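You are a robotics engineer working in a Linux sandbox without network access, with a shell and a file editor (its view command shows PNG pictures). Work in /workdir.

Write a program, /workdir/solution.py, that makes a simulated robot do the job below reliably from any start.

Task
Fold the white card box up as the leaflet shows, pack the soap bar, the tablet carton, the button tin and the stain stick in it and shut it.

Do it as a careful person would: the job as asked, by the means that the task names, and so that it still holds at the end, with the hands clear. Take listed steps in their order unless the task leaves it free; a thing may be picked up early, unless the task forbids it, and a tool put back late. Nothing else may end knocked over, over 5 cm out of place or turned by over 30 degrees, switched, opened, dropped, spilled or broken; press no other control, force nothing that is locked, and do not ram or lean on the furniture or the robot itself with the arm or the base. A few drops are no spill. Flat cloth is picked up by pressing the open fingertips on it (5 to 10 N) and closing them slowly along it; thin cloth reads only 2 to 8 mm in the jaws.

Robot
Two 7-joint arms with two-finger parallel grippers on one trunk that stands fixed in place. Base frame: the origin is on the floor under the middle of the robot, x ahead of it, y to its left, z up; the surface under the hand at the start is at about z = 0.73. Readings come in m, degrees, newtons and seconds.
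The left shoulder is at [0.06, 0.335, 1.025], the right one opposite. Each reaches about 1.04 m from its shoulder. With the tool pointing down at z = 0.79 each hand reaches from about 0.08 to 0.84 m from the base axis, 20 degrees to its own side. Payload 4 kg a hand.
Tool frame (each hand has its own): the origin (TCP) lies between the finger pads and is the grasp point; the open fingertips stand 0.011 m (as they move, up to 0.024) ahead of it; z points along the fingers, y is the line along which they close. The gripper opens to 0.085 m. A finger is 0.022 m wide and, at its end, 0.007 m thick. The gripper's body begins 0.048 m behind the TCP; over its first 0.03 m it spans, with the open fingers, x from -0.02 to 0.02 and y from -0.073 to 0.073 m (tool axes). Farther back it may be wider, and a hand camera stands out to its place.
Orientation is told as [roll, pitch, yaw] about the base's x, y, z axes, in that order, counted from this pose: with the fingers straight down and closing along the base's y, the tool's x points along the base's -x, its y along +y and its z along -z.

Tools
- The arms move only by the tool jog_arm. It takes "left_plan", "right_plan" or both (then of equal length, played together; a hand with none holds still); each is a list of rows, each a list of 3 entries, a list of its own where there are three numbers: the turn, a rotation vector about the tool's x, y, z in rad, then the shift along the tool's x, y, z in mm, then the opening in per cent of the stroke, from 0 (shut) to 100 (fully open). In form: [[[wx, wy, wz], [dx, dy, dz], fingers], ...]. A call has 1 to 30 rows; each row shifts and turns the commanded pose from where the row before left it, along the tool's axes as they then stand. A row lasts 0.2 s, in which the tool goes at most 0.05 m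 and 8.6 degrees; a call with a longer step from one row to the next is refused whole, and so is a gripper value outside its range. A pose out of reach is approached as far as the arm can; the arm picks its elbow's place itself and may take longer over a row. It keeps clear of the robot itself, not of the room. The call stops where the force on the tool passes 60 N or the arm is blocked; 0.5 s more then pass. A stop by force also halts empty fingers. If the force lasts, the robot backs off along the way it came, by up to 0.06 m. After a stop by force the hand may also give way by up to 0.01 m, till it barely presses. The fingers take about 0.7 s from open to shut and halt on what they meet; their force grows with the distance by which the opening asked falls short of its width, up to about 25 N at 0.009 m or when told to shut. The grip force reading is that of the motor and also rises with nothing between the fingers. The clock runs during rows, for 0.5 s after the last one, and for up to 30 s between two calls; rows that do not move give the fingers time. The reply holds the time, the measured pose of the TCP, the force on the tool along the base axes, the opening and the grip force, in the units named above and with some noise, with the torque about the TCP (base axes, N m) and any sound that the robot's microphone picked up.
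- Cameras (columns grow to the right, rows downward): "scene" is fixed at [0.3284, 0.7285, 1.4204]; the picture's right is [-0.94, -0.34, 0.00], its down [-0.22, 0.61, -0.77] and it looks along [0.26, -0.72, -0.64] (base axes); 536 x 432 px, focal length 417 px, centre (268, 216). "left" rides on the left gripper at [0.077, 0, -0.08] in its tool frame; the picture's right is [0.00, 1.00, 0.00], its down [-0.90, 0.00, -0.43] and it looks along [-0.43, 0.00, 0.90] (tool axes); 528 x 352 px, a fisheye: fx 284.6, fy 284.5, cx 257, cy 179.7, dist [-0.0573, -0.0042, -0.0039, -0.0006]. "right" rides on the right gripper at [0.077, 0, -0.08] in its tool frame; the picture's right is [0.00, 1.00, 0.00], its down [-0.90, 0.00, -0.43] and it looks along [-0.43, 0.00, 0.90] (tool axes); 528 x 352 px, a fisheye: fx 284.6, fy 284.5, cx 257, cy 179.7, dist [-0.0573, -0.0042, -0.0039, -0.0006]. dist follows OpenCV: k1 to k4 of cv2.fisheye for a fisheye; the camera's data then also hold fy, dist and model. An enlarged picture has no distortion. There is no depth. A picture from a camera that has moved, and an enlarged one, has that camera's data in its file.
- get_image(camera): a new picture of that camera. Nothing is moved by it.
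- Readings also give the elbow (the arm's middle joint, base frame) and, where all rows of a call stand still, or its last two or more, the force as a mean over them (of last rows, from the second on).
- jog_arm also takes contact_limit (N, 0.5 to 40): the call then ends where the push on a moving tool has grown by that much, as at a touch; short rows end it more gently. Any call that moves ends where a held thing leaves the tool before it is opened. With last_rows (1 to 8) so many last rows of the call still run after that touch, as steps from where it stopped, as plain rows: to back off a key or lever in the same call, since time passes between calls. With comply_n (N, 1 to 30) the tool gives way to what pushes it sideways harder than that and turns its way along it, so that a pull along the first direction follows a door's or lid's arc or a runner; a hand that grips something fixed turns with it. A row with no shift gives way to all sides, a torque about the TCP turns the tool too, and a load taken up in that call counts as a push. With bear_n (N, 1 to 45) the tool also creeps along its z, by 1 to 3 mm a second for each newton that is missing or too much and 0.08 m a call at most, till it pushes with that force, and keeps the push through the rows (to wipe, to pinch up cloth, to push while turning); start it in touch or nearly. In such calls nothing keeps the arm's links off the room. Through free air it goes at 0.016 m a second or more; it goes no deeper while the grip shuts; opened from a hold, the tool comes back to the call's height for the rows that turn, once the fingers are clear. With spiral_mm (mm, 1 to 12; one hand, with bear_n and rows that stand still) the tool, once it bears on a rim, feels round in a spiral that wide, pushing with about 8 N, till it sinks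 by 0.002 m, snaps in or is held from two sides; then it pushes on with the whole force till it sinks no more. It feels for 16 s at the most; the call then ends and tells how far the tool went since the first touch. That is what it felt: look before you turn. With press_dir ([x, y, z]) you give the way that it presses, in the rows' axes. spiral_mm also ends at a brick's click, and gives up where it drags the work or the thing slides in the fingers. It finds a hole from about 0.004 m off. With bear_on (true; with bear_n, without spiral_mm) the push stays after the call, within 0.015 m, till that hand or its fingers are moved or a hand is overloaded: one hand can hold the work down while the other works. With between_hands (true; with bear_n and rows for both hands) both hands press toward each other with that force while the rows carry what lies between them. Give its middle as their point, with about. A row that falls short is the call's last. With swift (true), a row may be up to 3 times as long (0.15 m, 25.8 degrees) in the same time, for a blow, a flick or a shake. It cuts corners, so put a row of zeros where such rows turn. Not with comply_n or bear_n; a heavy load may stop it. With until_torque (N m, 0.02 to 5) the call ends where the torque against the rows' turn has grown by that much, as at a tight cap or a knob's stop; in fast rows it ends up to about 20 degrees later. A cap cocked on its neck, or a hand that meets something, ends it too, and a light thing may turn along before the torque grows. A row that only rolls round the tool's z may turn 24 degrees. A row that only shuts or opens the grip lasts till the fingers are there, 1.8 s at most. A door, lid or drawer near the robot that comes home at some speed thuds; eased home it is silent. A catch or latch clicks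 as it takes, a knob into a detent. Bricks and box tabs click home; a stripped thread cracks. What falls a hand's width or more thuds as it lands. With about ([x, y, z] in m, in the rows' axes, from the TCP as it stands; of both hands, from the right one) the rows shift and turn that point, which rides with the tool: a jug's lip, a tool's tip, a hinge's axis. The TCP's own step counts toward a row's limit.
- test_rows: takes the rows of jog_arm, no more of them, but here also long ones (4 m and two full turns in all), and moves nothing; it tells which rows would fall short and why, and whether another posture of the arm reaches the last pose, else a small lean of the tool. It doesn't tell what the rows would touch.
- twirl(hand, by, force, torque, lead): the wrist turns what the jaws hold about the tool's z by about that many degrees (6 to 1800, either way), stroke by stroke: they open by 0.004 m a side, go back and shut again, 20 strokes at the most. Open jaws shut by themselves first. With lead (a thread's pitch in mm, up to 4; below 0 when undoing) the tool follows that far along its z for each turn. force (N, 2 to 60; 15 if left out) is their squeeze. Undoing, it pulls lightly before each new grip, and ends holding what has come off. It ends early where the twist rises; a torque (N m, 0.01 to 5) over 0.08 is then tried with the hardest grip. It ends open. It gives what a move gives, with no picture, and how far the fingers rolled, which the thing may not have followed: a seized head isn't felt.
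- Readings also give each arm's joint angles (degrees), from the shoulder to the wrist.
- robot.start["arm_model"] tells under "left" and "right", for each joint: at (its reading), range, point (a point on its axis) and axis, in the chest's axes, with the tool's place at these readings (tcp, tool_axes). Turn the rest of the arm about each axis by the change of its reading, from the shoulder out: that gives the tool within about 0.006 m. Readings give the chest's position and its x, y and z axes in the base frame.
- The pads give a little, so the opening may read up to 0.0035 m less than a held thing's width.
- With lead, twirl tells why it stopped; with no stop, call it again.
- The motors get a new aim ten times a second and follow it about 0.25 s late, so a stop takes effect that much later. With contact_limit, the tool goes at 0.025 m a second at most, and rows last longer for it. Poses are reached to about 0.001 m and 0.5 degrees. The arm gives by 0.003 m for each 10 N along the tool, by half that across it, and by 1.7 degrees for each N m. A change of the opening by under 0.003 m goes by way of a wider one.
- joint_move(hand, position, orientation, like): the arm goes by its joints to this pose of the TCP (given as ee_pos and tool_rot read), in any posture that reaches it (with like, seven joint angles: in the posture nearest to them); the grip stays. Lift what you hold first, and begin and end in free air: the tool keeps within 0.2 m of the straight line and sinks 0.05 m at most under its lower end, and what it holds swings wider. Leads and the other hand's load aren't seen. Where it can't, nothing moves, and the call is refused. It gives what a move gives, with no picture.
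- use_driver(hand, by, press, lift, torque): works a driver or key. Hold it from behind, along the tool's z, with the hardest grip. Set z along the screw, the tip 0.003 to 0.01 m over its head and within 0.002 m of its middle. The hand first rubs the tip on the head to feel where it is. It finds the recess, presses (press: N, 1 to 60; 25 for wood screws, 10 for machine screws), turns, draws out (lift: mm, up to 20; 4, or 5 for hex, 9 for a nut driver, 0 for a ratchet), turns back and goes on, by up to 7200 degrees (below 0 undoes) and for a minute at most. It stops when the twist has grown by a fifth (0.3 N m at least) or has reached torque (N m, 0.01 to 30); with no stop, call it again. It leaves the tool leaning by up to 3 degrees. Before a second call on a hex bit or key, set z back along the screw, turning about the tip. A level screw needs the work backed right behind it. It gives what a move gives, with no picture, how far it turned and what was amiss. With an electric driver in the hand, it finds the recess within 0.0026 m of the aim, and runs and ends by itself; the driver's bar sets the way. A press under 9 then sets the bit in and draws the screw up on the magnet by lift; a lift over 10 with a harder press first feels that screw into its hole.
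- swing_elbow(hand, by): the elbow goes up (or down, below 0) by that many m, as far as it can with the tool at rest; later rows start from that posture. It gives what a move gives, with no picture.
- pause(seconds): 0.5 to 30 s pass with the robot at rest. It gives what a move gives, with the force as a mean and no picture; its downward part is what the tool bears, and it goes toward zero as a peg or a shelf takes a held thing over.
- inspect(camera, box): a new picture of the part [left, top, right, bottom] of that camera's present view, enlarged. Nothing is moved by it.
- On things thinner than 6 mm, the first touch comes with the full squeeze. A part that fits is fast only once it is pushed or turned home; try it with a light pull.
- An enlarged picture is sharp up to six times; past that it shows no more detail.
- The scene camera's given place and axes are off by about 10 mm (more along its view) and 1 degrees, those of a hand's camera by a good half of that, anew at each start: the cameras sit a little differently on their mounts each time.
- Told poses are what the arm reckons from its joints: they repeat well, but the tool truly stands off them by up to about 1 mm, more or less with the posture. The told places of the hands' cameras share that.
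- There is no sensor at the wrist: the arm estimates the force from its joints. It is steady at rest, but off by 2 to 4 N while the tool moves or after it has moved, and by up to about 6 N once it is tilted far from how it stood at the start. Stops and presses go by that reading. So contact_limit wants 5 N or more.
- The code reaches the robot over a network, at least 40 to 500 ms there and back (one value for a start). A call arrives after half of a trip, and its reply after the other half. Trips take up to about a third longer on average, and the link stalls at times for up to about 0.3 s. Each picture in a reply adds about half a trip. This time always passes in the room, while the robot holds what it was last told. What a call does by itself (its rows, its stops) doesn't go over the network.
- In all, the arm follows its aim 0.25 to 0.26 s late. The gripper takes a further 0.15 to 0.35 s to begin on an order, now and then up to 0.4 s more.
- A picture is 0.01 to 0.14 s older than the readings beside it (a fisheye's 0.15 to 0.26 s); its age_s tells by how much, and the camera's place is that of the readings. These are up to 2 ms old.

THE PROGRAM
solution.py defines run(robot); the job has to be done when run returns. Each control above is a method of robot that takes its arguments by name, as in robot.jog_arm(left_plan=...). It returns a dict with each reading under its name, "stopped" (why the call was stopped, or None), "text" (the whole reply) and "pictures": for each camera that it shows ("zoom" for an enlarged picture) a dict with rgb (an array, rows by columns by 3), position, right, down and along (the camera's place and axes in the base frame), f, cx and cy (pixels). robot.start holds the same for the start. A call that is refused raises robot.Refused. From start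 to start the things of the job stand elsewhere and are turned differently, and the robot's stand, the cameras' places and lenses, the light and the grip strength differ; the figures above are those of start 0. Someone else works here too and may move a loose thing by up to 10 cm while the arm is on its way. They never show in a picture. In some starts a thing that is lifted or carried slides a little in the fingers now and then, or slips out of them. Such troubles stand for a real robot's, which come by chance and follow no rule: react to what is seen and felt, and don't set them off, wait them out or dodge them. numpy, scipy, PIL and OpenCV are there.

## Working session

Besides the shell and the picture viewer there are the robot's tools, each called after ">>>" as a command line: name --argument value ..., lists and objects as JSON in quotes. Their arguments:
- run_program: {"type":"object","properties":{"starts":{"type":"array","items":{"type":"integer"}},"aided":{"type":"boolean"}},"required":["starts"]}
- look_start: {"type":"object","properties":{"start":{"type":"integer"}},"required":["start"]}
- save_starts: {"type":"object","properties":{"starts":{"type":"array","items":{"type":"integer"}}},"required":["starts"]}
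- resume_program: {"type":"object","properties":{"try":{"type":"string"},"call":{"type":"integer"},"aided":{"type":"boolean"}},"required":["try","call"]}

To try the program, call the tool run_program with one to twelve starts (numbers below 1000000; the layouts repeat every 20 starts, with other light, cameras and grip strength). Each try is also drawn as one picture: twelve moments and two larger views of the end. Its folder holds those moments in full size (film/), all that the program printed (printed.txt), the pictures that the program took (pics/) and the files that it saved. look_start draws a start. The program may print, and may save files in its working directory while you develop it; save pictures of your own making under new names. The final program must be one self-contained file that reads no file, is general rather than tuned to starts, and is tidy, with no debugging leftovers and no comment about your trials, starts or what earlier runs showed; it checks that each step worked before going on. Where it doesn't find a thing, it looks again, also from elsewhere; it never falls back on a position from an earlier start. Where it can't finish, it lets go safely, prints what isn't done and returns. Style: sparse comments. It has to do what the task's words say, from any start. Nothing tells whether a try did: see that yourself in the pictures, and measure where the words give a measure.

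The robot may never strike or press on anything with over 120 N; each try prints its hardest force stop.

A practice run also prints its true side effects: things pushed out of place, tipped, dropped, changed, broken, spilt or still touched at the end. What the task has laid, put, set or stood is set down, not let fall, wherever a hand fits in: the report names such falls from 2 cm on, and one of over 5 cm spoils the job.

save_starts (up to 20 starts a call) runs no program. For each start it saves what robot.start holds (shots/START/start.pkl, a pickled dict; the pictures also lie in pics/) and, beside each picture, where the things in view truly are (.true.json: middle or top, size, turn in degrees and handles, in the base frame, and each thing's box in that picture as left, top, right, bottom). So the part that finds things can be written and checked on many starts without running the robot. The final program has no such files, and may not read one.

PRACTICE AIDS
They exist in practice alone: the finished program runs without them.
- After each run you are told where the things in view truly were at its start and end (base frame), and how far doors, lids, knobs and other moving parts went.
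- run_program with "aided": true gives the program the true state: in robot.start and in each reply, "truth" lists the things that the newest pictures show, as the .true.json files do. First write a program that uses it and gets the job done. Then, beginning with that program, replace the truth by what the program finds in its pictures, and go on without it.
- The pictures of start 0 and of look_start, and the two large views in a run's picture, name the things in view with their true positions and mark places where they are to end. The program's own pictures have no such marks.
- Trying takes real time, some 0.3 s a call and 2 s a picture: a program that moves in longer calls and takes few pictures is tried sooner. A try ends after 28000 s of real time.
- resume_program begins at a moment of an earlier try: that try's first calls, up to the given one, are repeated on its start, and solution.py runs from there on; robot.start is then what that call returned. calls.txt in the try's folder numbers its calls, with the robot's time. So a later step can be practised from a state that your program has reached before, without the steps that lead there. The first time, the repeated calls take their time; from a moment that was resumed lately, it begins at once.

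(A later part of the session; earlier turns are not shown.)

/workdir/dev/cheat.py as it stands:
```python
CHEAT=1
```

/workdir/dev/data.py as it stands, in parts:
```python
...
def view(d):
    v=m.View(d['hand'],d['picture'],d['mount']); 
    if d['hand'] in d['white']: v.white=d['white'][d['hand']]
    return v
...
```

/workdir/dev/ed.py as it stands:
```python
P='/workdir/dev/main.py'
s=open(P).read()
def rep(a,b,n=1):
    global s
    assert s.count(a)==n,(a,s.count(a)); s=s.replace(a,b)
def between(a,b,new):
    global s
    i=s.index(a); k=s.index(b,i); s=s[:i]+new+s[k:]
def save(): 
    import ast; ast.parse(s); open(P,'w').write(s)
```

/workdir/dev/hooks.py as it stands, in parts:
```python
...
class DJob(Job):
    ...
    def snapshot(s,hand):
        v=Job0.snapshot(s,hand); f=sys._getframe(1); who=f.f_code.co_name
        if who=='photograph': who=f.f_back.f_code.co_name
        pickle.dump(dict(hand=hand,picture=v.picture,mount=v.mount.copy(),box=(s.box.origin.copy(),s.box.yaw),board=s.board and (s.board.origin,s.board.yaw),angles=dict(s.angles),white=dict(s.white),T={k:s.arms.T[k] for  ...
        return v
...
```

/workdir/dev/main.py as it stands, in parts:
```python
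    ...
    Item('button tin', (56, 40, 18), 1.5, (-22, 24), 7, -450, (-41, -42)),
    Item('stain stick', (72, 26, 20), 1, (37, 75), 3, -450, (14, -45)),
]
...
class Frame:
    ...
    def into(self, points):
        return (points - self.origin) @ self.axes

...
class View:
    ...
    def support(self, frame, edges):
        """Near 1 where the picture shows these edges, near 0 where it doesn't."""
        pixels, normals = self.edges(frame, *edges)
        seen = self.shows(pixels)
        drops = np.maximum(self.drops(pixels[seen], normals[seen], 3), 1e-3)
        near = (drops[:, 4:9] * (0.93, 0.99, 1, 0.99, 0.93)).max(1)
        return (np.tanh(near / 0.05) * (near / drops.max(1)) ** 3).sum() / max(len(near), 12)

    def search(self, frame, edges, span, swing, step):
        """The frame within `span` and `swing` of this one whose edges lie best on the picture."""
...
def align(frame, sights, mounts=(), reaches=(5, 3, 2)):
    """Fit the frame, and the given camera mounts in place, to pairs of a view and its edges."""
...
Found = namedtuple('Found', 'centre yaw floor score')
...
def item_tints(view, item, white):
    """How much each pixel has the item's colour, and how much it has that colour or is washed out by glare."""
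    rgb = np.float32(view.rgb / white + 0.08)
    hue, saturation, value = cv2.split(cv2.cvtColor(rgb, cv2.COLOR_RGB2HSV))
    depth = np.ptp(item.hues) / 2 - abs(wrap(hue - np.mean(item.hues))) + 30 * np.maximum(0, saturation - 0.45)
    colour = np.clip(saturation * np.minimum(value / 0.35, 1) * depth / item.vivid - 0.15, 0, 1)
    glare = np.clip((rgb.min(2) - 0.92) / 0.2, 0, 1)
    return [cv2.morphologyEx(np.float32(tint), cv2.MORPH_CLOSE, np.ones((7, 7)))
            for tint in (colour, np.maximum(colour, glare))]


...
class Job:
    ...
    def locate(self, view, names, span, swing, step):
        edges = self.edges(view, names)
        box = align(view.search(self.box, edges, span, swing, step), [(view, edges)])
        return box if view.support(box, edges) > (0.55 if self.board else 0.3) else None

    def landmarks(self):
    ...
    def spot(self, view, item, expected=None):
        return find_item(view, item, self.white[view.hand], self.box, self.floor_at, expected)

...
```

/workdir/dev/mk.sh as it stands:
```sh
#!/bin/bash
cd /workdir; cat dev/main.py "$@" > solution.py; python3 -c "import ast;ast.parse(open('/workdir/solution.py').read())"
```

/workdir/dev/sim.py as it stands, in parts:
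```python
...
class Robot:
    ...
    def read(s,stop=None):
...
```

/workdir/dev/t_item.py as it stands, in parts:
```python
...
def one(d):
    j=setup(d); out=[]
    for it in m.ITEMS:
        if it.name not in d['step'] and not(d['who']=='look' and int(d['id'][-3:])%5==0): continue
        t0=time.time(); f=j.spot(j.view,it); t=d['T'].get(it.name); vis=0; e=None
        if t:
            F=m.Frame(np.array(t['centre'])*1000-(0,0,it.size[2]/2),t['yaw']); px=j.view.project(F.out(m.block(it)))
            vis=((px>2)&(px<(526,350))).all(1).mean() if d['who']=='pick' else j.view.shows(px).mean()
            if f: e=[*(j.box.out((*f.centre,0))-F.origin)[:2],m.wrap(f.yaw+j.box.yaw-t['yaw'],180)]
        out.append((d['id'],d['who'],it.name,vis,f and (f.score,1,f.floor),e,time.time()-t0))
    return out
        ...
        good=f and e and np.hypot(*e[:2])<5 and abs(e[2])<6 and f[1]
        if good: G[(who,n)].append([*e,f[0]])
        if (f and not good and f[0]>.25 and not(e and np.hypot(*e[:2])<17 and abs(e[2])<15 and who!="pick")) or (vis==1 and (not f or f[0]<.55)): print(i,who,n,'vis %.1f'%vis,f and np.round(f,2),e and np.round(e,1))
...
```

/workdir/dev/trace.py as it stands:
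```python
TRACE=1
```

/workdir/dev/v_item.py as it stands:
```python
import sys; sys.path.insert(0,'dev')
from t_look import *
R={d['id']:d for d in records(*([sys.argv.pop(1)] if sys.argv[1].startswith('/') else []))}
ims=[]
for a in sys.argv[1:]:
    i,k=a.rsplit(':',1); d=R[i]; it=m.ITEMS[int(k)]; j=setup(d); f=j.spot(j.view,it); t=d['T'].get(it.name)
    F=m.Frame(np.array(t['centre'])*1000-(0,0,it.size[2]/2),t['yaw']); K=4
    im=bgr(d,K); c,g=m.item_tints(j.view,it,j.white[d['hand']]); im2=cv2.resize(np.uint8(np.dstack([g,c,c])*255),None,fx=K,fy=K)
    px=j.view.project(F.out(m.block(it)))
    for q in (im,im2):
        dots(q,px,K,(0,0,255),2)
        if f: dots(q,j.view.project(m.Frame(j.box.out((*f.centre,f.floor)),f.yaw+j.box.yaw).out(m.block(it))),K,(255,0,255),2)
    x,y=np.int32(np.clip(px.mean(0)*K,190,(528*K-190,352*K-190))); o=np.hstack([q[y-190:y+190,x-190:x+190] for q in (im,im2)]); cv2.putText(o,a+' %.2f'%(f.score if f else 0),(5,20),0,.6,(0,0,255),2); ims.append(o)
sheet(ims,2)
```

View /workdir/runs/019_start204/film.png

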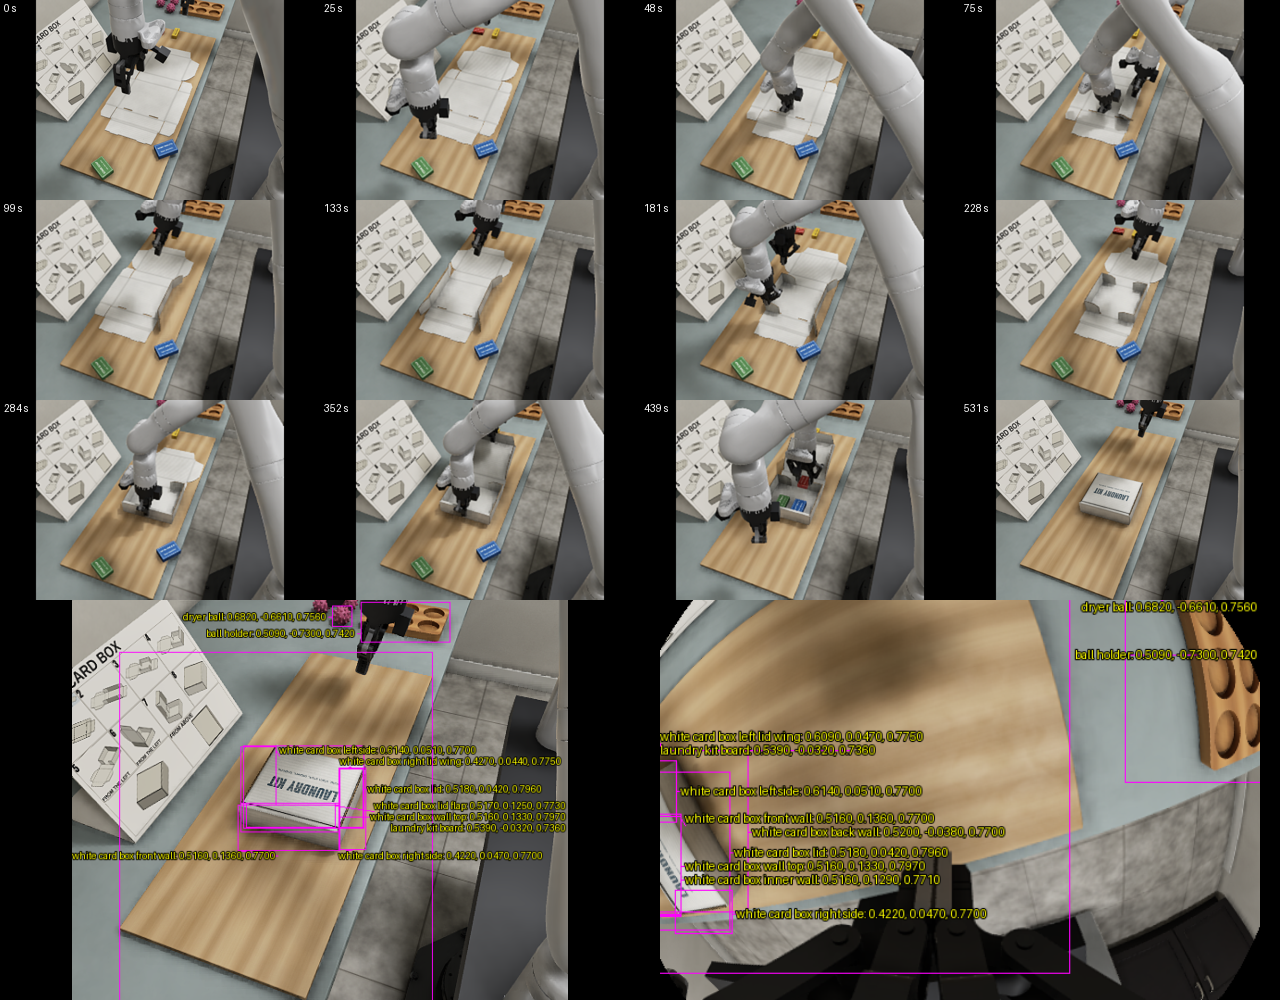

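```bash
cd /workdir && cat > /tmp/e1.py <<'E'
import sys; sys.path.insert(0,'/workdir/dev')
from ed import *
rep('''        box = align(view.search(self.box, edges, span, swing, step), [(view, edges)])
        return box if view.support(box, edges) > (0.55 if self.board else 0.3) else None
''','''        box = view.search(self.box, edges, span, swing, step)
        box = align(box, [(view, edges)], mounts=[] if self.board else [view.mount])
        return box if view.support(box, edges) > 0.5 else None
''')
save()
E
python3 /tmp/e1.py; OMP_NUM_THREADS=1 python3 dev/t_cal.py 'runs/01[89]_*' | cut -c1-110; python3 dev/v_item.py '/workdir/runs/019_*' 207:243:3 204:247:3
```

```text
100:003 True 0.94 [-3. -4.] err [-0.5 -1.2  0.1 -0.2] sup [0.94 0.95 0.98 0.87 0.94 0.94] board [-0.2 -1.5] -0
101:003 True 0.92 [-3. -1.] err [ 1.8  0.4  0.5 -0.6] sup [0.91 0.92 0.98 0.9  0.92 0.93] board [0.6 1.8] -0.3
102:004 True 0.94 [-1. -2.] err [ 0.6 -1.1  0.1 -0.1] sup [0.93 0.93 0.97 0.9  0.96 0.93] board [-0.  -2.4] 0.
105:003 True 0.89 [ 2. -1.] err [-0.8 -0.1  0.1  0.2] sup [0.89 0.83 0.98 0.88 0.95 0.92] board [-0.3 -1.9] 0.
106:004 True 0.95 [-4. -5.] err [-0.5  0.2 -0.2  0.1] sup [0.93 0.93 0.98 0.92 0.93 0.94] board [-0.8  0.2] -0
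109:003 True 0.93 [ 4. -3.] err [-0.3 -0.5 -0.3 -0.1] sup [0.93 0.92 0.98 0.95 0.92 0.94] board [-1.  -1.7] 0.
110:003 True 0.91 [-5. -2.] err [-0.3 -0.4 -0.1 -0.2] sup [0.92 0.91 0.98 0.93 0.91 0.92] board [-0.3 -2.1] -0
113:003 True 0.93 [-4. -3.] err [-0.4  0.4  0.2  0.4] sup [0.91 0.91 0.98 0.89 0.91 0.92] board [0.4 0.5] 0.5 
115:003 True 0.92 [5. 5.] err [-0.4 -0.4  0.4  0. ] sup [0.94 0.92 0.98 0.87 0.9  0.94] board [-0.  -1.3] -0.5
116:003 True 0.95 [-5. -4.] err [-0.   0.6  0.1  0.1] sup [0.93 0.94 0.99 0.95 0.91 0.95] board [-0.4  1.8] 0.
118:003 True 0.96 [-8. -5.] err [-0.4  0.2  0.  -0.4] sup [0.94 0.93 0.98 0.92 0.93 0.93] board [-0.2 -1.7] 0.
119:004 True 0.91 [-0. -5.] err [-1.3  0.3  0.   0.2] sup [0.92 0.92 0.98 0.93 0.93 0.93] board [-1.1  0.4] 0.
200:003 True 0.95 [-1. -5.] err [-0.4 -0.4  0.3  0.2] sup [0.95 0.97 0.97 0.91 0.96 0.95] board [0.2 0.1] -0.3
203:003 True 0.94 [ 1. -0.] err [-0.3 -0.9  0.   0.3] sup [0.94 0.92 0.96 0.85 0.95 0.93] board [-0.  -1.2] -0
204:003 True 0.96 [-1.  3.] err [ 0.   0.8 -0.3  0.1] sup [0.92 0.95 0.98 0.93 0.93 0.95] board [-0.1  0.1] -0
207:004 True 0.96 [ 3. -5.] err [-1.2 -0.2  0.   0.2] sup [0.96 0.97 0.98 0.93 0.96 0.95] board [-0.5  0.2] 0.
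208:003 True 0.94 [-0. -6.] err [1.4 0.5 0.3 0. ] sup [0.92 0.89 0.97 0.9  0.93 0.94] board [1.6 1.4] -0.0 [0.
211:004 True 0.94 [-1.  6.] err [ 0.1  0.  -0.2 -0.1] sup [0.93 0.93 0.96 0.9  0.92 0.92] board [0.9 0.2] -0.2
212:003 True 0.93 [-5. -2.] err [-0.7  0.9 -0.1  0.1] sup [0.93 0.92 0.97 0.91 0.92 0.93] board [-0.8 -0. ] 0.
214:003 True 0.94 [-5. -1.] err [-0.4  0.4 -0.3 -0.1] sup [0.91 0.92 0.98 0.87 0.88 0.93] board [-0.2 -0.4] 0.
216:003 True 0.95 [-4. -7.] err [ 1.6 -0.4  0.3 -0.5] sup [0.94 0.95 0.97 0.95 0.93 0.95] board [ 0.8 -0.7] 0.
217:003 True 0.96 [4. 1.] err [-0.5 -0.   0.2  0.1] sup [0.96 0.96 0.98 0.9  0.98 0.95] board [-0.2 -0.6] 0.1 Traceback (most recent call last):
  File "/workdir/dev/v_item.py", line 6, in <module>
    i,k=a.rsplit(':',1); d=R[i]; it=m.ITEMS[int(k)]; j=setup(d); f=j.spot(j.view,it); t=d['T'].get(it.name)
                                                       ~~~~~^^^
  File "/workdir/dev/t_look.py", line 6, in setup
    c=C[d['f'].rsplit('/',1)[0]]; j=job(); j.mounts=c['mounts']; j.white=c['white']; j.board=m.Frame(*c['board']); j.box=m.Frame(*d['box']); j.angles=dict(d['angles'])
      ~^^^^^^^^^^^^^^^^^^^^^^^^^
KeyError: '/workdir/runs/019_start207'
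```

View /workdir/v/a.png

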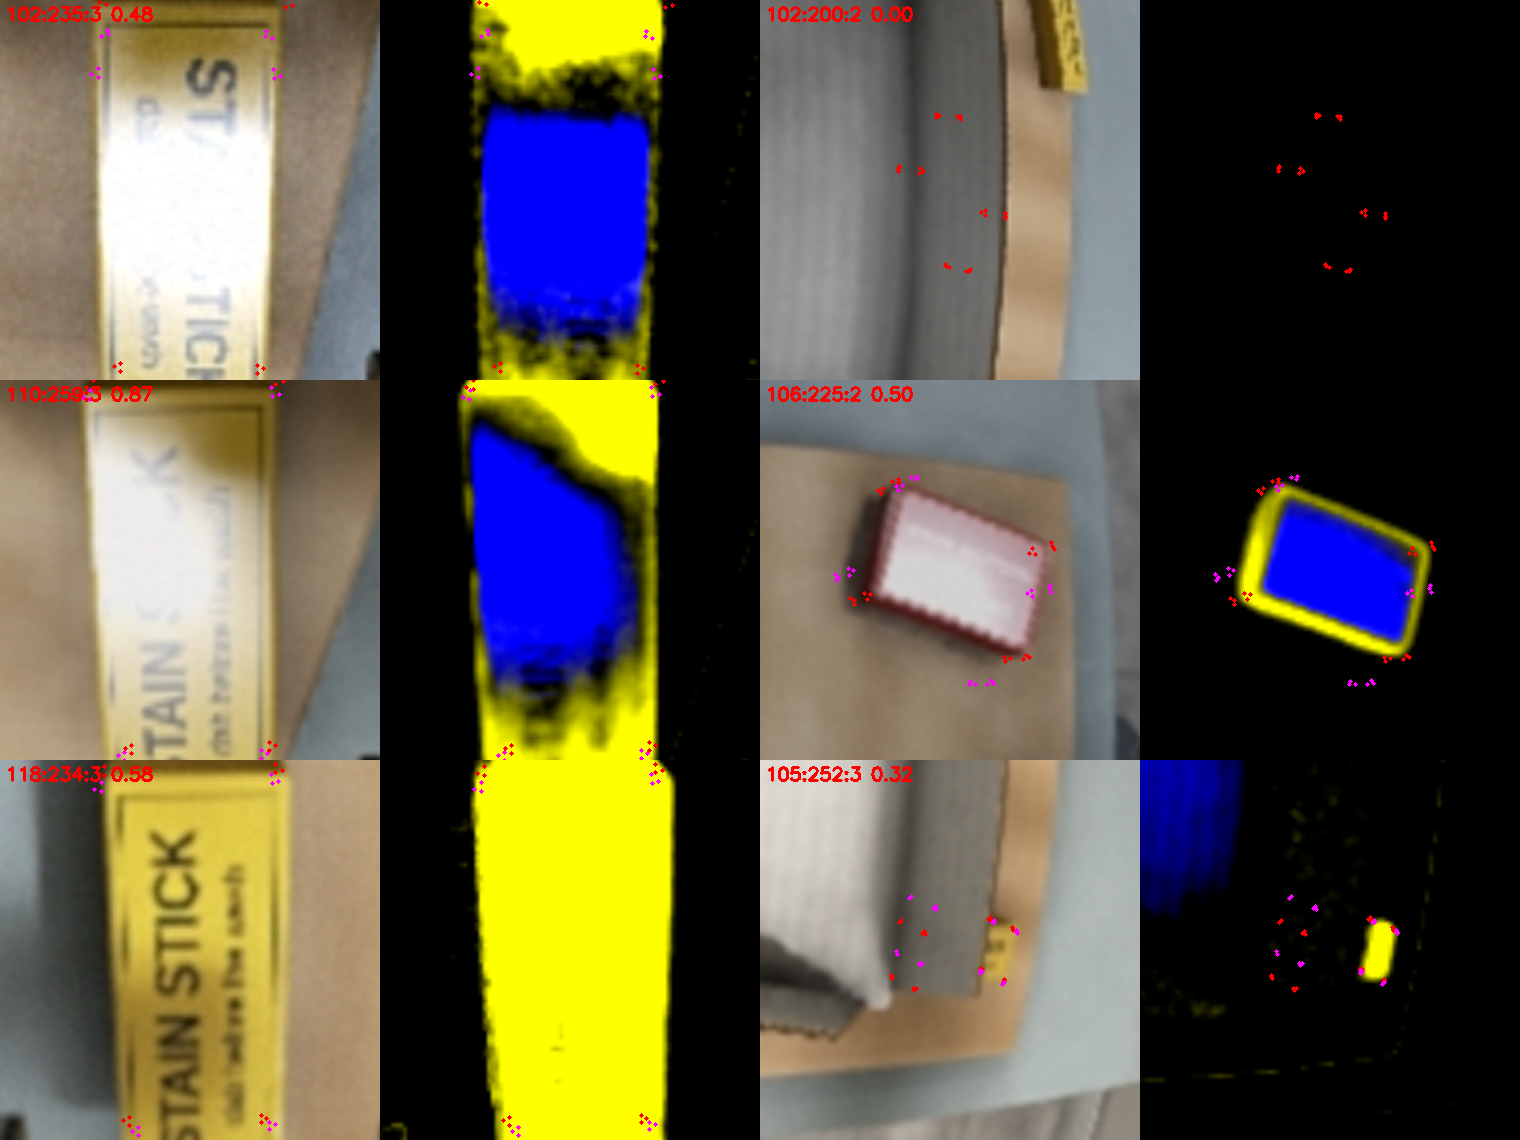

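```bash
cd /workdir && sed -i "s#c=C\[d\['f'\].rsplit('/',1)\[0\]\]#c={k.split('/')[-1]:v for k,v in C.items()}[d['f'].split('/')[-2]]#" dev/t_look.py && python3 dev/v_item.py '/workdir/runs/019_*' 207:243:3 204:247:3
```

```text
(no output)
```

View /workdir/v/a.png

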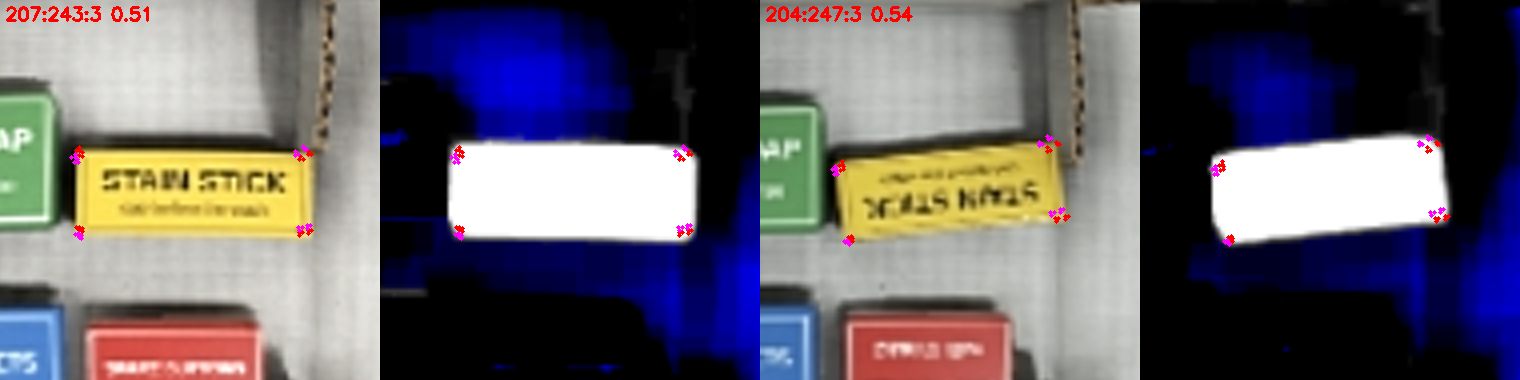

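```bash
cd /workdir && python3 - <<'E'
p='dev/t_item.py'; s=open(p).read()
s=s.replace("t0=time.time(); f=j.spot(j.view,it); t=d['T'].get(it.name); vis=0; e=None","""t=d['T'].get(it.name); vis=0; e=None; ex=None
        if d['who']=='hover': d['who']='pick'
        if d['who']=='photograph': d['who']='look'
        if d['who']=='pick' and t: ex=m.Found(j.box.into(np.array(t['centre'])*1000)[:2]+(3,-2),t['yaw']-j.box.yaw+3,0,1)
        t0=time.time(); f=j.spot(j.view,it,ex)""").replace("if good: G[(who,n)]","if good: G[(who+('IN' if f[2]>0 else ''),n)]")
open(p,'w').write(s)
E
for cap in 99 3 2.2; do cp dev/main.py /tmp/keep.py; sed -i "s#np.minimum(value / 0.35, 1) \* depth / item.vivid#np.minimum(value / 0.35, 1) * np.minimum(depth / item.vivid, $cap)#; s/(72, 26, 20), 1,/(72, 26, 20), 0.5,/" dev/main.py; echo cap $cap; OMP_NUM_THREADS=1 python3 dev/t_item.py 'runs/01[89]_*' | sed 's/mean \[.*  *\([0-9.]* *\)\] sd/mean \1 sd/' | grep -v "vis 1.0 None" ; cp /tmp/keep.py dev/main.py; done
```

```text
cap 99
297 time 0.09 max 0.27
106:205 look tablet carton vis 0.5 [0.49 1.   0.  ] [  5.6  15.7 -87.8]
115:201 pick soap bar vis 1.0 [0.91 1.   3.  ] [  0.1 -16.1  -0.4]
115:208 pick soap bar vis 1.0 [0.88 1.   3.  ] [  0.1 -16.8  -0. ]
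207:200 look stain stick vis 1.0 [0.54 1.   0.  ] [  3.1 -17.8 -31.8]
('look', 'button tin') 5 mean 0.67 sd [2.24 1.57 2.66 0.16] min 0.51
('look', 'soap bar') 6 mean 0.76 sd [1.84 0.99 2.28 0.1 ] min 0.65
('look', 'stain stick') 10 mean 0.83 sd [1.44 1.02 2.57 0.18] min 0.50
('look', 'tablet carton') 7 mean 0.92 sd [1.78 0.55 1.32 0.04] min 0.84
('lookIN', 'button tin') 38 mean 0.95 sd [0.82 0.74 0.57 0.02] min 0.89
('lookIN', 'soap bar') 38 mean 0.98 sd [0.92 0.72 0.43 0.01] min 0.94
('lookIN', 'stain stick') 19 mean 0.74 sd [0.9  0.78 0.55 0.09] min 0.57
('lookIN', 'tablet carton') 31 mean  sd [0.86 0.74 0.56 0.08] min 0.66
('pick', 'button tin') 25 mean 0.91 sd [1.11 1.57 0.53 0.06] min 0.77
('pick', 'soap bar') 24 mean 0.96 sd [0.85 0.96 0.39 0.03] min 0.90
('pick', 'stain stick') 20 mean 0.87 sd [1.1  1.17 0.62 0.08] min 0.73
('pick', 'tablet carton') 21 mean 0.95 sd [1.01 1.04 0.37 0.03] min 0.88
('seek', 'button tin') 20 mean 0.84 sd [1.33 1.27 1.44 0.1 ] min 0.67
('seek', 'soap bar') 9 mean 0.94 sd [1.29 1.07 0.4  0.03] min 0.89
('seek', 'stain stick') 26 mean 0.88 sd [1.38 1.27 0.8  0.14] min 0.50
('seek', 'tablet carton') 2 mean 0.98 sd [0.53 0.68 0.13 0.01] min 0.97
cap 3
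297 time 0.09 max 0.34
106:205 look tablet carton vis 0.5 [0.49 1.   0.  ] [  4.9  16.  -87.5]
115:201 pick soap bar vis 1.0 [0.95 1.   3.  ] [  0.  -16.3  -0.8]
115:208 pick soap bar vis 1.0 [0.93 1.   3.  ] [  0.  -17.   -0.5]
('look', 'button tin') 5 mean 0.67 sd [2.24 1.58 2.69 0.16] min 0.51
('look', 'soap bar') 6 mean 0.83 sd [1.66 1.02 1.47 0.1 ] min 0.65
('look', 'stain stick') 14 mean 0.77 sd [1.29 1.   1.94 0.2 ] min 0.49
('look', 'tablet carton') 7 mean 0.84 sd [1.79 0.68 1.71 0.09] min 0.67
('lookIN', 'button tin') 38 mean 0.94 sd [0.8  0.74 0.56 0.02] min 0.89
('lookIN', 'soap bar') 38 mean 0.95 sd [0.9  0.71 0.47 0.03] min 0.84
('lookIN', 'stain stick') 19 mean 0.78 sd [0.84 0.68 0.51 0.07] min 0.64
('lookIN', 'tablet carton') 31 mean 0.89 sd [0.85 0.74 0.49 0.04] min 0.82
('pick', 'button tin') 25 mean  sd [1.11 1.57 0.53 0.06] min 0.75
('pick', 'soap bar') 24 mean 0.98 sd [0.81 0.94 0.4  0.01] min 0.95
('pick', 'stain stick') 21 mean 0.86 sd [1.05 1.19 0.53 0.09] min 0.63
('pick', 'tablet carton') 21 mean 0.93 sd [1.13 1.1  0.42 0.05] min 0.83
('seek', 'button tin') 20 mean 0.83 sd [1.33 1.28 1.48 0.1 ] min 0.66
('seek', 'soap bar') 9 mean 0.96 sd [1.31 1.04 0.38 0.03] min 0.88
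('seek', 'stain stick') 26 mean 0.88 sd [1.38 1.25 0.89 0.14] min 0.50
('seek', 'tablet carton') 2 mean 0.97 sd [0.65 0.8  0.25 0.02] min 0.95
cap 2.2
297 time 0.09 max 0.27
115:201 pick soap bar vis 1.0 [0.93 1.   3.  ] [ -0.  -16.4  -0.8]
115:208 pick soap bar vis 1.0 [0.92 1.   3.  ] [  0.  -17.2  -0.5]
('look', 'button tin') 4 mean 0.65 sd [2.51 1.38 2.32 0.16] min 0.51
('look', 'soap bar') 6 mean 0.86 sd [1.64 1.03 0.56 0.11] min 0.68
('look', 'stain stick') 14 mean 0.77 sd [1.13 1.09 1.59 0.2 ] min 0.49
('look', 'tablet carton') 7 mean 0.78 sd [1.68 0.84 1.74 0.12] min 0.59
('lookIN', 'button tin') 38 mean  sd [0.77 1.07 0.81 0.05] min 0.74
('lookIN', 'soap bar') 38 mean 0.92 sd [0.9  0.71 0.51 0.05] min 0.75
('lookIN', 'stain stick') 19 mean 0.89 sd [0.79 0.66 0.43 0.04] min 0.84
('lookIN', 'tablet carton') 31 mean 0.94 sd [0.88 0.74 0.47 0.03] min 0.86
('pick', 'button tin') 25 mean  sd [1.12 1.56 0.52 0.07] min 0.72
('pick', 'soap bar') 24 mean 0.98 sd [0.78 0.92 0.41 0.01] min 0.95
('pick', 'stain stick') 21 mean 0.87 sd [1.03 1.18 0.48 0.08] min 0.73
('pick', 'tablet carton') 21 mean 0.89 sd [1.22 1.18 0.53 0.07] min 0.74
('seek', 'button tin') 19 mean 0.83 sd [1.26 1.29 1.29 0.12] min 0.60
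('seek', 'soap bar') 9 mean 0.95 sd [1.2  1.06 0.37 0.05] min 0.84
('seek', 'stain stick') 26 mean 0.88 sd [1.38 1.29 0.96 0.14] min 0.50
('seek', 'tablet carton') 2 mean 0.96 sd [0.66 0.84 0.27 0.03] min 0.93
```

```bash
cd /workdir && sed -i "s#np.minimum(value / 0.35, 1) \* depth / item.vivid#np.minimum(value / 0.35, 1) * np.minimum(depth / item.vivid, 2.4)#; s/(72, 26, 20), 1,/(72, 26, 20), 0.5,/" dev/main.py && sed -i "s/if who=='photograph': who=f.f_back.f_code.co_name/while who=='photograph': f=f.f_back; who=f.f_code.co_name/" dev/hooks.py && cp dev/main.py dev/main_020.py && dev/mk.sh dev/hooks.py dev/trace.py && awk 'length>120' dev/main.py; (OMP_NUM_THREADS=1 timeout 550 python3 dev/sim.py 16 dev/main.py,dev/hooks.py,dev/cheat.py > /tmp/s16.txt 2>&1); grep "PRINT\|Error\|[nf]w [0-9]" /tmp/loc16/log.txt
```

```text
     fw 92 (0.85) true 93
     nw 91 (0.82) true 92
PRINT The box is folded, packed and shut.
```

>>> run_program --starts '[301,302,305,306,309,310,313,315,316,318,319]' --aided true

```text
start 301: the program ran to its end; ended at 657 s after 314 calls; force stops 0; side effects: none; picture: runs/020_start301/film.png
truly, at the start (base frame, m): white card box middle [0.599, 0.052, 0.743], turned -180.0 degrees; soap bar middle [0.737, 0.352, 0.752], turned 154.0 degrees; white card box inside top [0.599, 0.05, 0.745], turned -180.0 degrees; tablet carton middle [0.502, 0.392, 0.752], turned -85.0 degrees; button tin middle [0.738, -0.327, 0.751], turned -12.0 degrees; stain stick middle [0.645, -0.435, 0.752], turned 97.0 degrees; white card box right lid wing middle [0.488, -0.173, 0.743], turned to 0.0 degrees (shut 90.0, open 0.0); white card box lid middle [0.6, -0.169, 0.743], turned to 0.0 degrees (shut 90.0, open 0.0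); white card box lid flap middle [0.601, -0.273, 0.743], turned to 0.0 degrees (shut 90.0, open 0.0); white card box right front ear middle [0.476, 0.164, 0.743], turned to -0.0 degrees (shut 90.0, open 0.0); white card box right back ear middle [0.477, -0.061, 0.743], turned to 0.0 degrees (shut 90.0, open 0.0); white card box inner wall middle [0.599, 0.224, 0.743], turned to -0.0 degrees (shut 90.0, open 0.0); white card box back wall middle [0.6, -0.061, 0.743], turned to -0.0 degrees (shut 90.0, open 0.0); white card box wall top middle [0.599, 0.195, 0.743], turned to -0.0 degrees (shut 90.0, open 0.0); white card box front wall middle [0.599, 0.165, 0.743], turned to -0.0 degrees (shut 90.0, open 0.0); laundry kit board middle [0.6, -0.02, 0.736], turned -90.0 degrees
truly, at the end (base frame, m): white card box middle [0.57, 0.067, 0.743], turned -177.0 degrees; white card box back wall middle [0.575, -0.02, 0.77], turned to 87.8 degrees (shut 90.0, open 0.0); white card box lid middle [0.571, 0.061, 0.796], turned to 92.5 degrees (shut 90.0, open 0.0); white card box right lid wing middle [0.481, 0.059, 0.775], turned to 97.0 degrees (shut 90.0, open 0.0); laundry kit board middle [0.6, -0.02, 0.736], turned -90.0 degrees; white card box right side middle [0.474, 0.063, 0.77], turned to 90.0 degrees (shut 90.0, open 0.0); white card box left lid wing middle [0.66, 0.068, 0.775], turned to 96.1 degrees (shut 90.0, open 0.0); white card box left side middle [0.667, 0.072, 0.77], turned to 89.3 degrees (shut 90.0, open 0.0); white card box wall top middle [0.566, 0.151, 0.797], turned to 84.1 degrees (shut 90.0, open 0.0); white card box lid flap middle [0.567, 0.143, 0.773], turned to 87.2 degrees (shut 90.0, open 0.0); white card box inner wall middle [0.566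, 0.147, 0.771], turned to 95.1 degrees (shut 90.0, open 0.0); white card box front wall middle [0.566, 0.154, 0.77], turned to 89.5 degrees (shut 90.0, open 0.0); dryer ball middle [0.732, -0.661, 0.756], turned -176.0 degrees; ball holder middle [0.559, -0.73, 0.742], turned -90.0 degrees; laundry kit leaflet middle [0.922, 0.032, 0.863], turned -99.0 degrees
truly, parts that move: white card box right lid wing turns from 90 (shut) to 0 (open) degrees: 0 at the start, -0.4 to 165.2 on the way, 97 at the end; white card box lid turns from 90 (shut) to 0 (open) degrees: 0 at the start, -3.8 to 92.5 on the way, 92.5 at the end; white card box lid flap turns from 90 (shut) to 0 (open) degrees: 0 at the start, -1 to 117.8 on the way, 87.2 at the end; white card box right front ear turns from 90 (shut) to 0 (open) degrees: -0 at the start, -48.7 to 153 on the way, 89.6 at the end; white card box right back ear turns from 90 (shut) to 0 (open) degrees: 0 at the start, -48.6 to 159.4 on the way, 91.5 at the end; white card box inner wall turns from 90 (shut) to 0 (open) degrees: -0 at the start, -0 to 108.9 on the way, 95.1 at the end; white card box back wall turns from 90 (shut) to 0 (open) degrees: -0 at the start, -0.2 to 90.5 on the way, 87.8 at the end; white card box wall top turns from 90 (shut) to 0 (open) degrees: -0 at the start, -0 to 97.7 on the way, 84.1 at the end
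packing the soap bar: stopped in row 9 (left hand): the held thing left the tool; the commanded pose is now the measured one
packing the soap bar: stopped in row 4 (left hand): the held thing left the tool; the commanded pose is now the measured one
The box is folded, packed and shut.

start 302: the program ran to its end; ended at 530 s after 259 calls; force stops 0; side effects: none; picture: runs/020_start302/film.png
truly, at the start (base frame, m): white card box middle [0.499, 0.145, 0.743], turned -180.0 degrees; soap bar middle [0.49, 0.459, 0.752], turned -67.0 degrees; white card box inside top [0.499, 0.143, 0.745], turned -180.0 degrees; tablet carton middle [0.349, 0.353, 0.752], turned -48.0 degrees; button tin middle [0.493, -0.251, 0.751], turned -135.0 degrees; stain stick middle [0.59, -0.34, 0.752], turned -172.0 degrees; white card box lid flap middle [0.501, -0.18, 0.743], turned to 0.0 degrees (shut 90.0, open 0.0); white card box lid middle [0.501, -0.077, 0.743], turned to 0.0 degrees (shut 90.0, open 0.0); white card box left lid wing middle [0.613, -0.079, 0.743], turned to 0.0 degrees (shut 90.0, open 0.0); white card box right lid wing middle [0.388, -0.081, 0.743], turned to 0.0 degrees (shut 90.0, open 0.0); white card box front wall middle [0.498, 0.258, 0.743], turned to -0.0 degrees (shut 90.0, open 0.0); white card box wall top middle [0.498, 0.288, 0.743], turned to -0.0 degrees (shut 90.0, open 0.0); white card box inner wall middle [0.498, 0.317, 0.743], turned to -0.0 degrees (shut 90.0, open 0.0); white card box back wall middle [0.5, 0.031, 0.743], turned to -0.0 degrees (shut 90.0, open 0.0); white card box right front ear middle [0.375, 0.256, 0.743], turned to -0.0 degrees (shut 90.0, open 0.0); white card box left back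 ear middle [0.623, 0.033, 0.743], turned to 0.0 degrees (shut 90.0, open 0.0)
truly, at the end (base frame, m): white card box back wall middle [0.494, 0.072, 0.77], turned to 87.9 degrees (shut 90.0, open 0.0); white card box lid middle [0.492, 0.153, 0.796], turned to 92.7 degrees (shut 90.0, open 0.0); white card box right lid wing middle [0.402, 0.154, 0.775], turned to 94.5 degrees (shut 90.0, open 0.0); laundry kit board middle [0.5, 0.073, 0.736], turned -90.0 degrees; white card box right side middle [0.395, 0.157, 0.77], turned to 90.2 degrees (shut 90.0, open 0.0); white card box left lid wing middle [0.582, 0.158, 0.775], turned to 95.3 degrees (shut 90.0, open 0.0); white card box left side middle [0.588, 0.162, 0.77], turned to 90.2 degrees (shut 90.0, open 0.0); white card box wall top middle [0.49, 0.243, 0.797], turned to 87.4 degrees (shut 90.0, open 0.0); white card box lid flap middle [0.49, 0.235, 0.773], turned to 87.1 degrees (shut 90.0, open 0.0); white card box inner wall middle [0.49, 0.239, 0.771], turned to 91.8 degrees (shut 90.0, open 0.0); white card box front wall middle [0.49, 0.246, 0.77], turned to 89.5 degrees (shut 90.0, open 0.0); dryer ball middle [0.632, -0.561, 0.756], turned -176.0 degrees; laundry kit leaflet middle [0.822, 0.047, 0.863], turned -87.0 degrees; ball holder middle [0.459, -0.63, 0.742], turned -90.0 degrees
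truly, parts that move: white card box lid flap turns from 90 (shut) to 0 (open) degrees: 0 at the start, -1.4 to 117.9 on the way, 87.1 at the end; white card box lid turns from 90 (shut) to 0 (open) degrees: 0 at the start, -3.8 to 92.7 on the way, 92.7 at the end; white card box left lid wing turns from 90 (shut) to 0 (open) degrees: 0 at the start, 0 to 162.6 on the way, 95.3 at the end; white card box right lid wing turns from 90 (shut) to 0 (open) degrees: 0 at the start, 0 to 161 on the way, 94.5 at the end; white card box front wall turns from 90 (shut) to 0 (open) degrees: -0 at the start, -0.2 to 90.5 on the way, 89.5 at the end; white card box wall top turns from 90 (shut) to 0 (open) degrees: -0 at the start, -0 to 97.6 on the way, 87.4 at the end; white card box inner wall turns from 90 (shut) to 0 (open) degrees: -0 at the start, -0 to 109.3 on the way, 91.8 at the end; white card box back wall turns from 90 (shut) to 0 (open) degrees: -0 at the start, -0.2 to 90.5 on the way, 87.9 at the end
The box is folded, packed and shut.

start 305: the program ran to its end; ended at 569 s after 256 calls; force stops 0; side effects: none; picture: runs/020_start305/film.png
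truly, at the start (base frame, m): white card box middle [0.509, 0.089, 0.743], turned 176.0 degrees; soap bar middle [0.537, 0.39, 0.752], turned 155.0 degrees; white card box inside top [0.508, 0.087, 0.745], turned 176.0 degrees; tablet carton middle [0.655, 0.366, 0.752], turned -65.0 degrees; button tin middle [0.571, -0.37, 0.751], turned 153.0 degrees; stain stick middle [0.393, -0.324, 0.752], turned -88.0 degrees; white card box front wall middle [0.516, 0.202, 0.743], turned to -0.0 degrees (shut 90.0, open 0.0); white card box wall top middle [0.517, 0.231, 0.743], turned to -0.0 degrees (shut 90.0, open 0.0); white card box inner wall middle [0.519, 0.261, 0.743], turned to 0.0 degrees (shut 90.0, open 0.0); white card box right front ear middle [0.393, 0.208, 0.743], turned to -0.0 degrees (shut 90.0, open 0.0); white card box left front ear middle [0.638, 0.193, 0.743], turned to -0.0 degrees (shut 90.0, open 0.0); white card box right side middle [0.386, 0.096, 0.743], turned to 0.0 degrees (shut 90.0, open 0.0); white card box left side middle [0.631, 0.081, 0.743], turned to 0.0 degrees (shut 90.0, open 0.0); laundry kit board middle [0.499, 0.034, 0.736], turned -90.0 degrees; white card box right lid wing middle [0.382, -0.129, 0.743], turned to 0.0 degrees (shut 90.0, open 0.0); white card box lid middle [0.495, -0.132, 0.743], turned to 0.0 degrees (shut 90.0, open 0.0)
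truly, at the end (base frame, m): white card box back wall middle [0.491, 0.008, 0.77], turned to 87.8 degrees (shut 90.0, open 0.0); white card box lid middle [0.492, 0.088, 0.796], turned to 92.7 degrees (shut 90.0, open 0.0); white card box right lid wing middle [0.402, 0.093, 0.775], turned to 95.4 degrees (shut 90.0, open 0.0); white card box right side middle [0.396, 0.097, 0.77], turned to 89.9 degrees (shut 90.0, open 0.0); laundry kit board middle [0.499, 0.034, 0.736], turned -90.0 degrees; white card box left lid wing middle [0.583, 0.09, 0.775], turned to 94.6 degrees (shut 90.0, open 0.0); white card box left side middle [0.589, 0.094, 0.77], turned to 89.9 degrees (shut 90.0, open 0.0); white card box wall top middle [0.493, 0.179, 0.797], turned to 87.4 degrees (shut 90.0, open 0.0); white card box inner wall middle [0.493, 0.175, 0.771], turned to 91.8 degrees (shut 90.0, open 0.0); white card box front wall middle [0.493, 0.182, 0.77], turned to 89.5 degrees (shut 90.0, open 0.0); dryer ball middle [0.632, -0.611, 0.756], turned -176.0 degrees; ball holder middle [0.459, -0.68, 0.742], turned -90.0 degrees; laundry kit leaflet middle [0.8, 0.072, 0.863], turned -91.0 degrees
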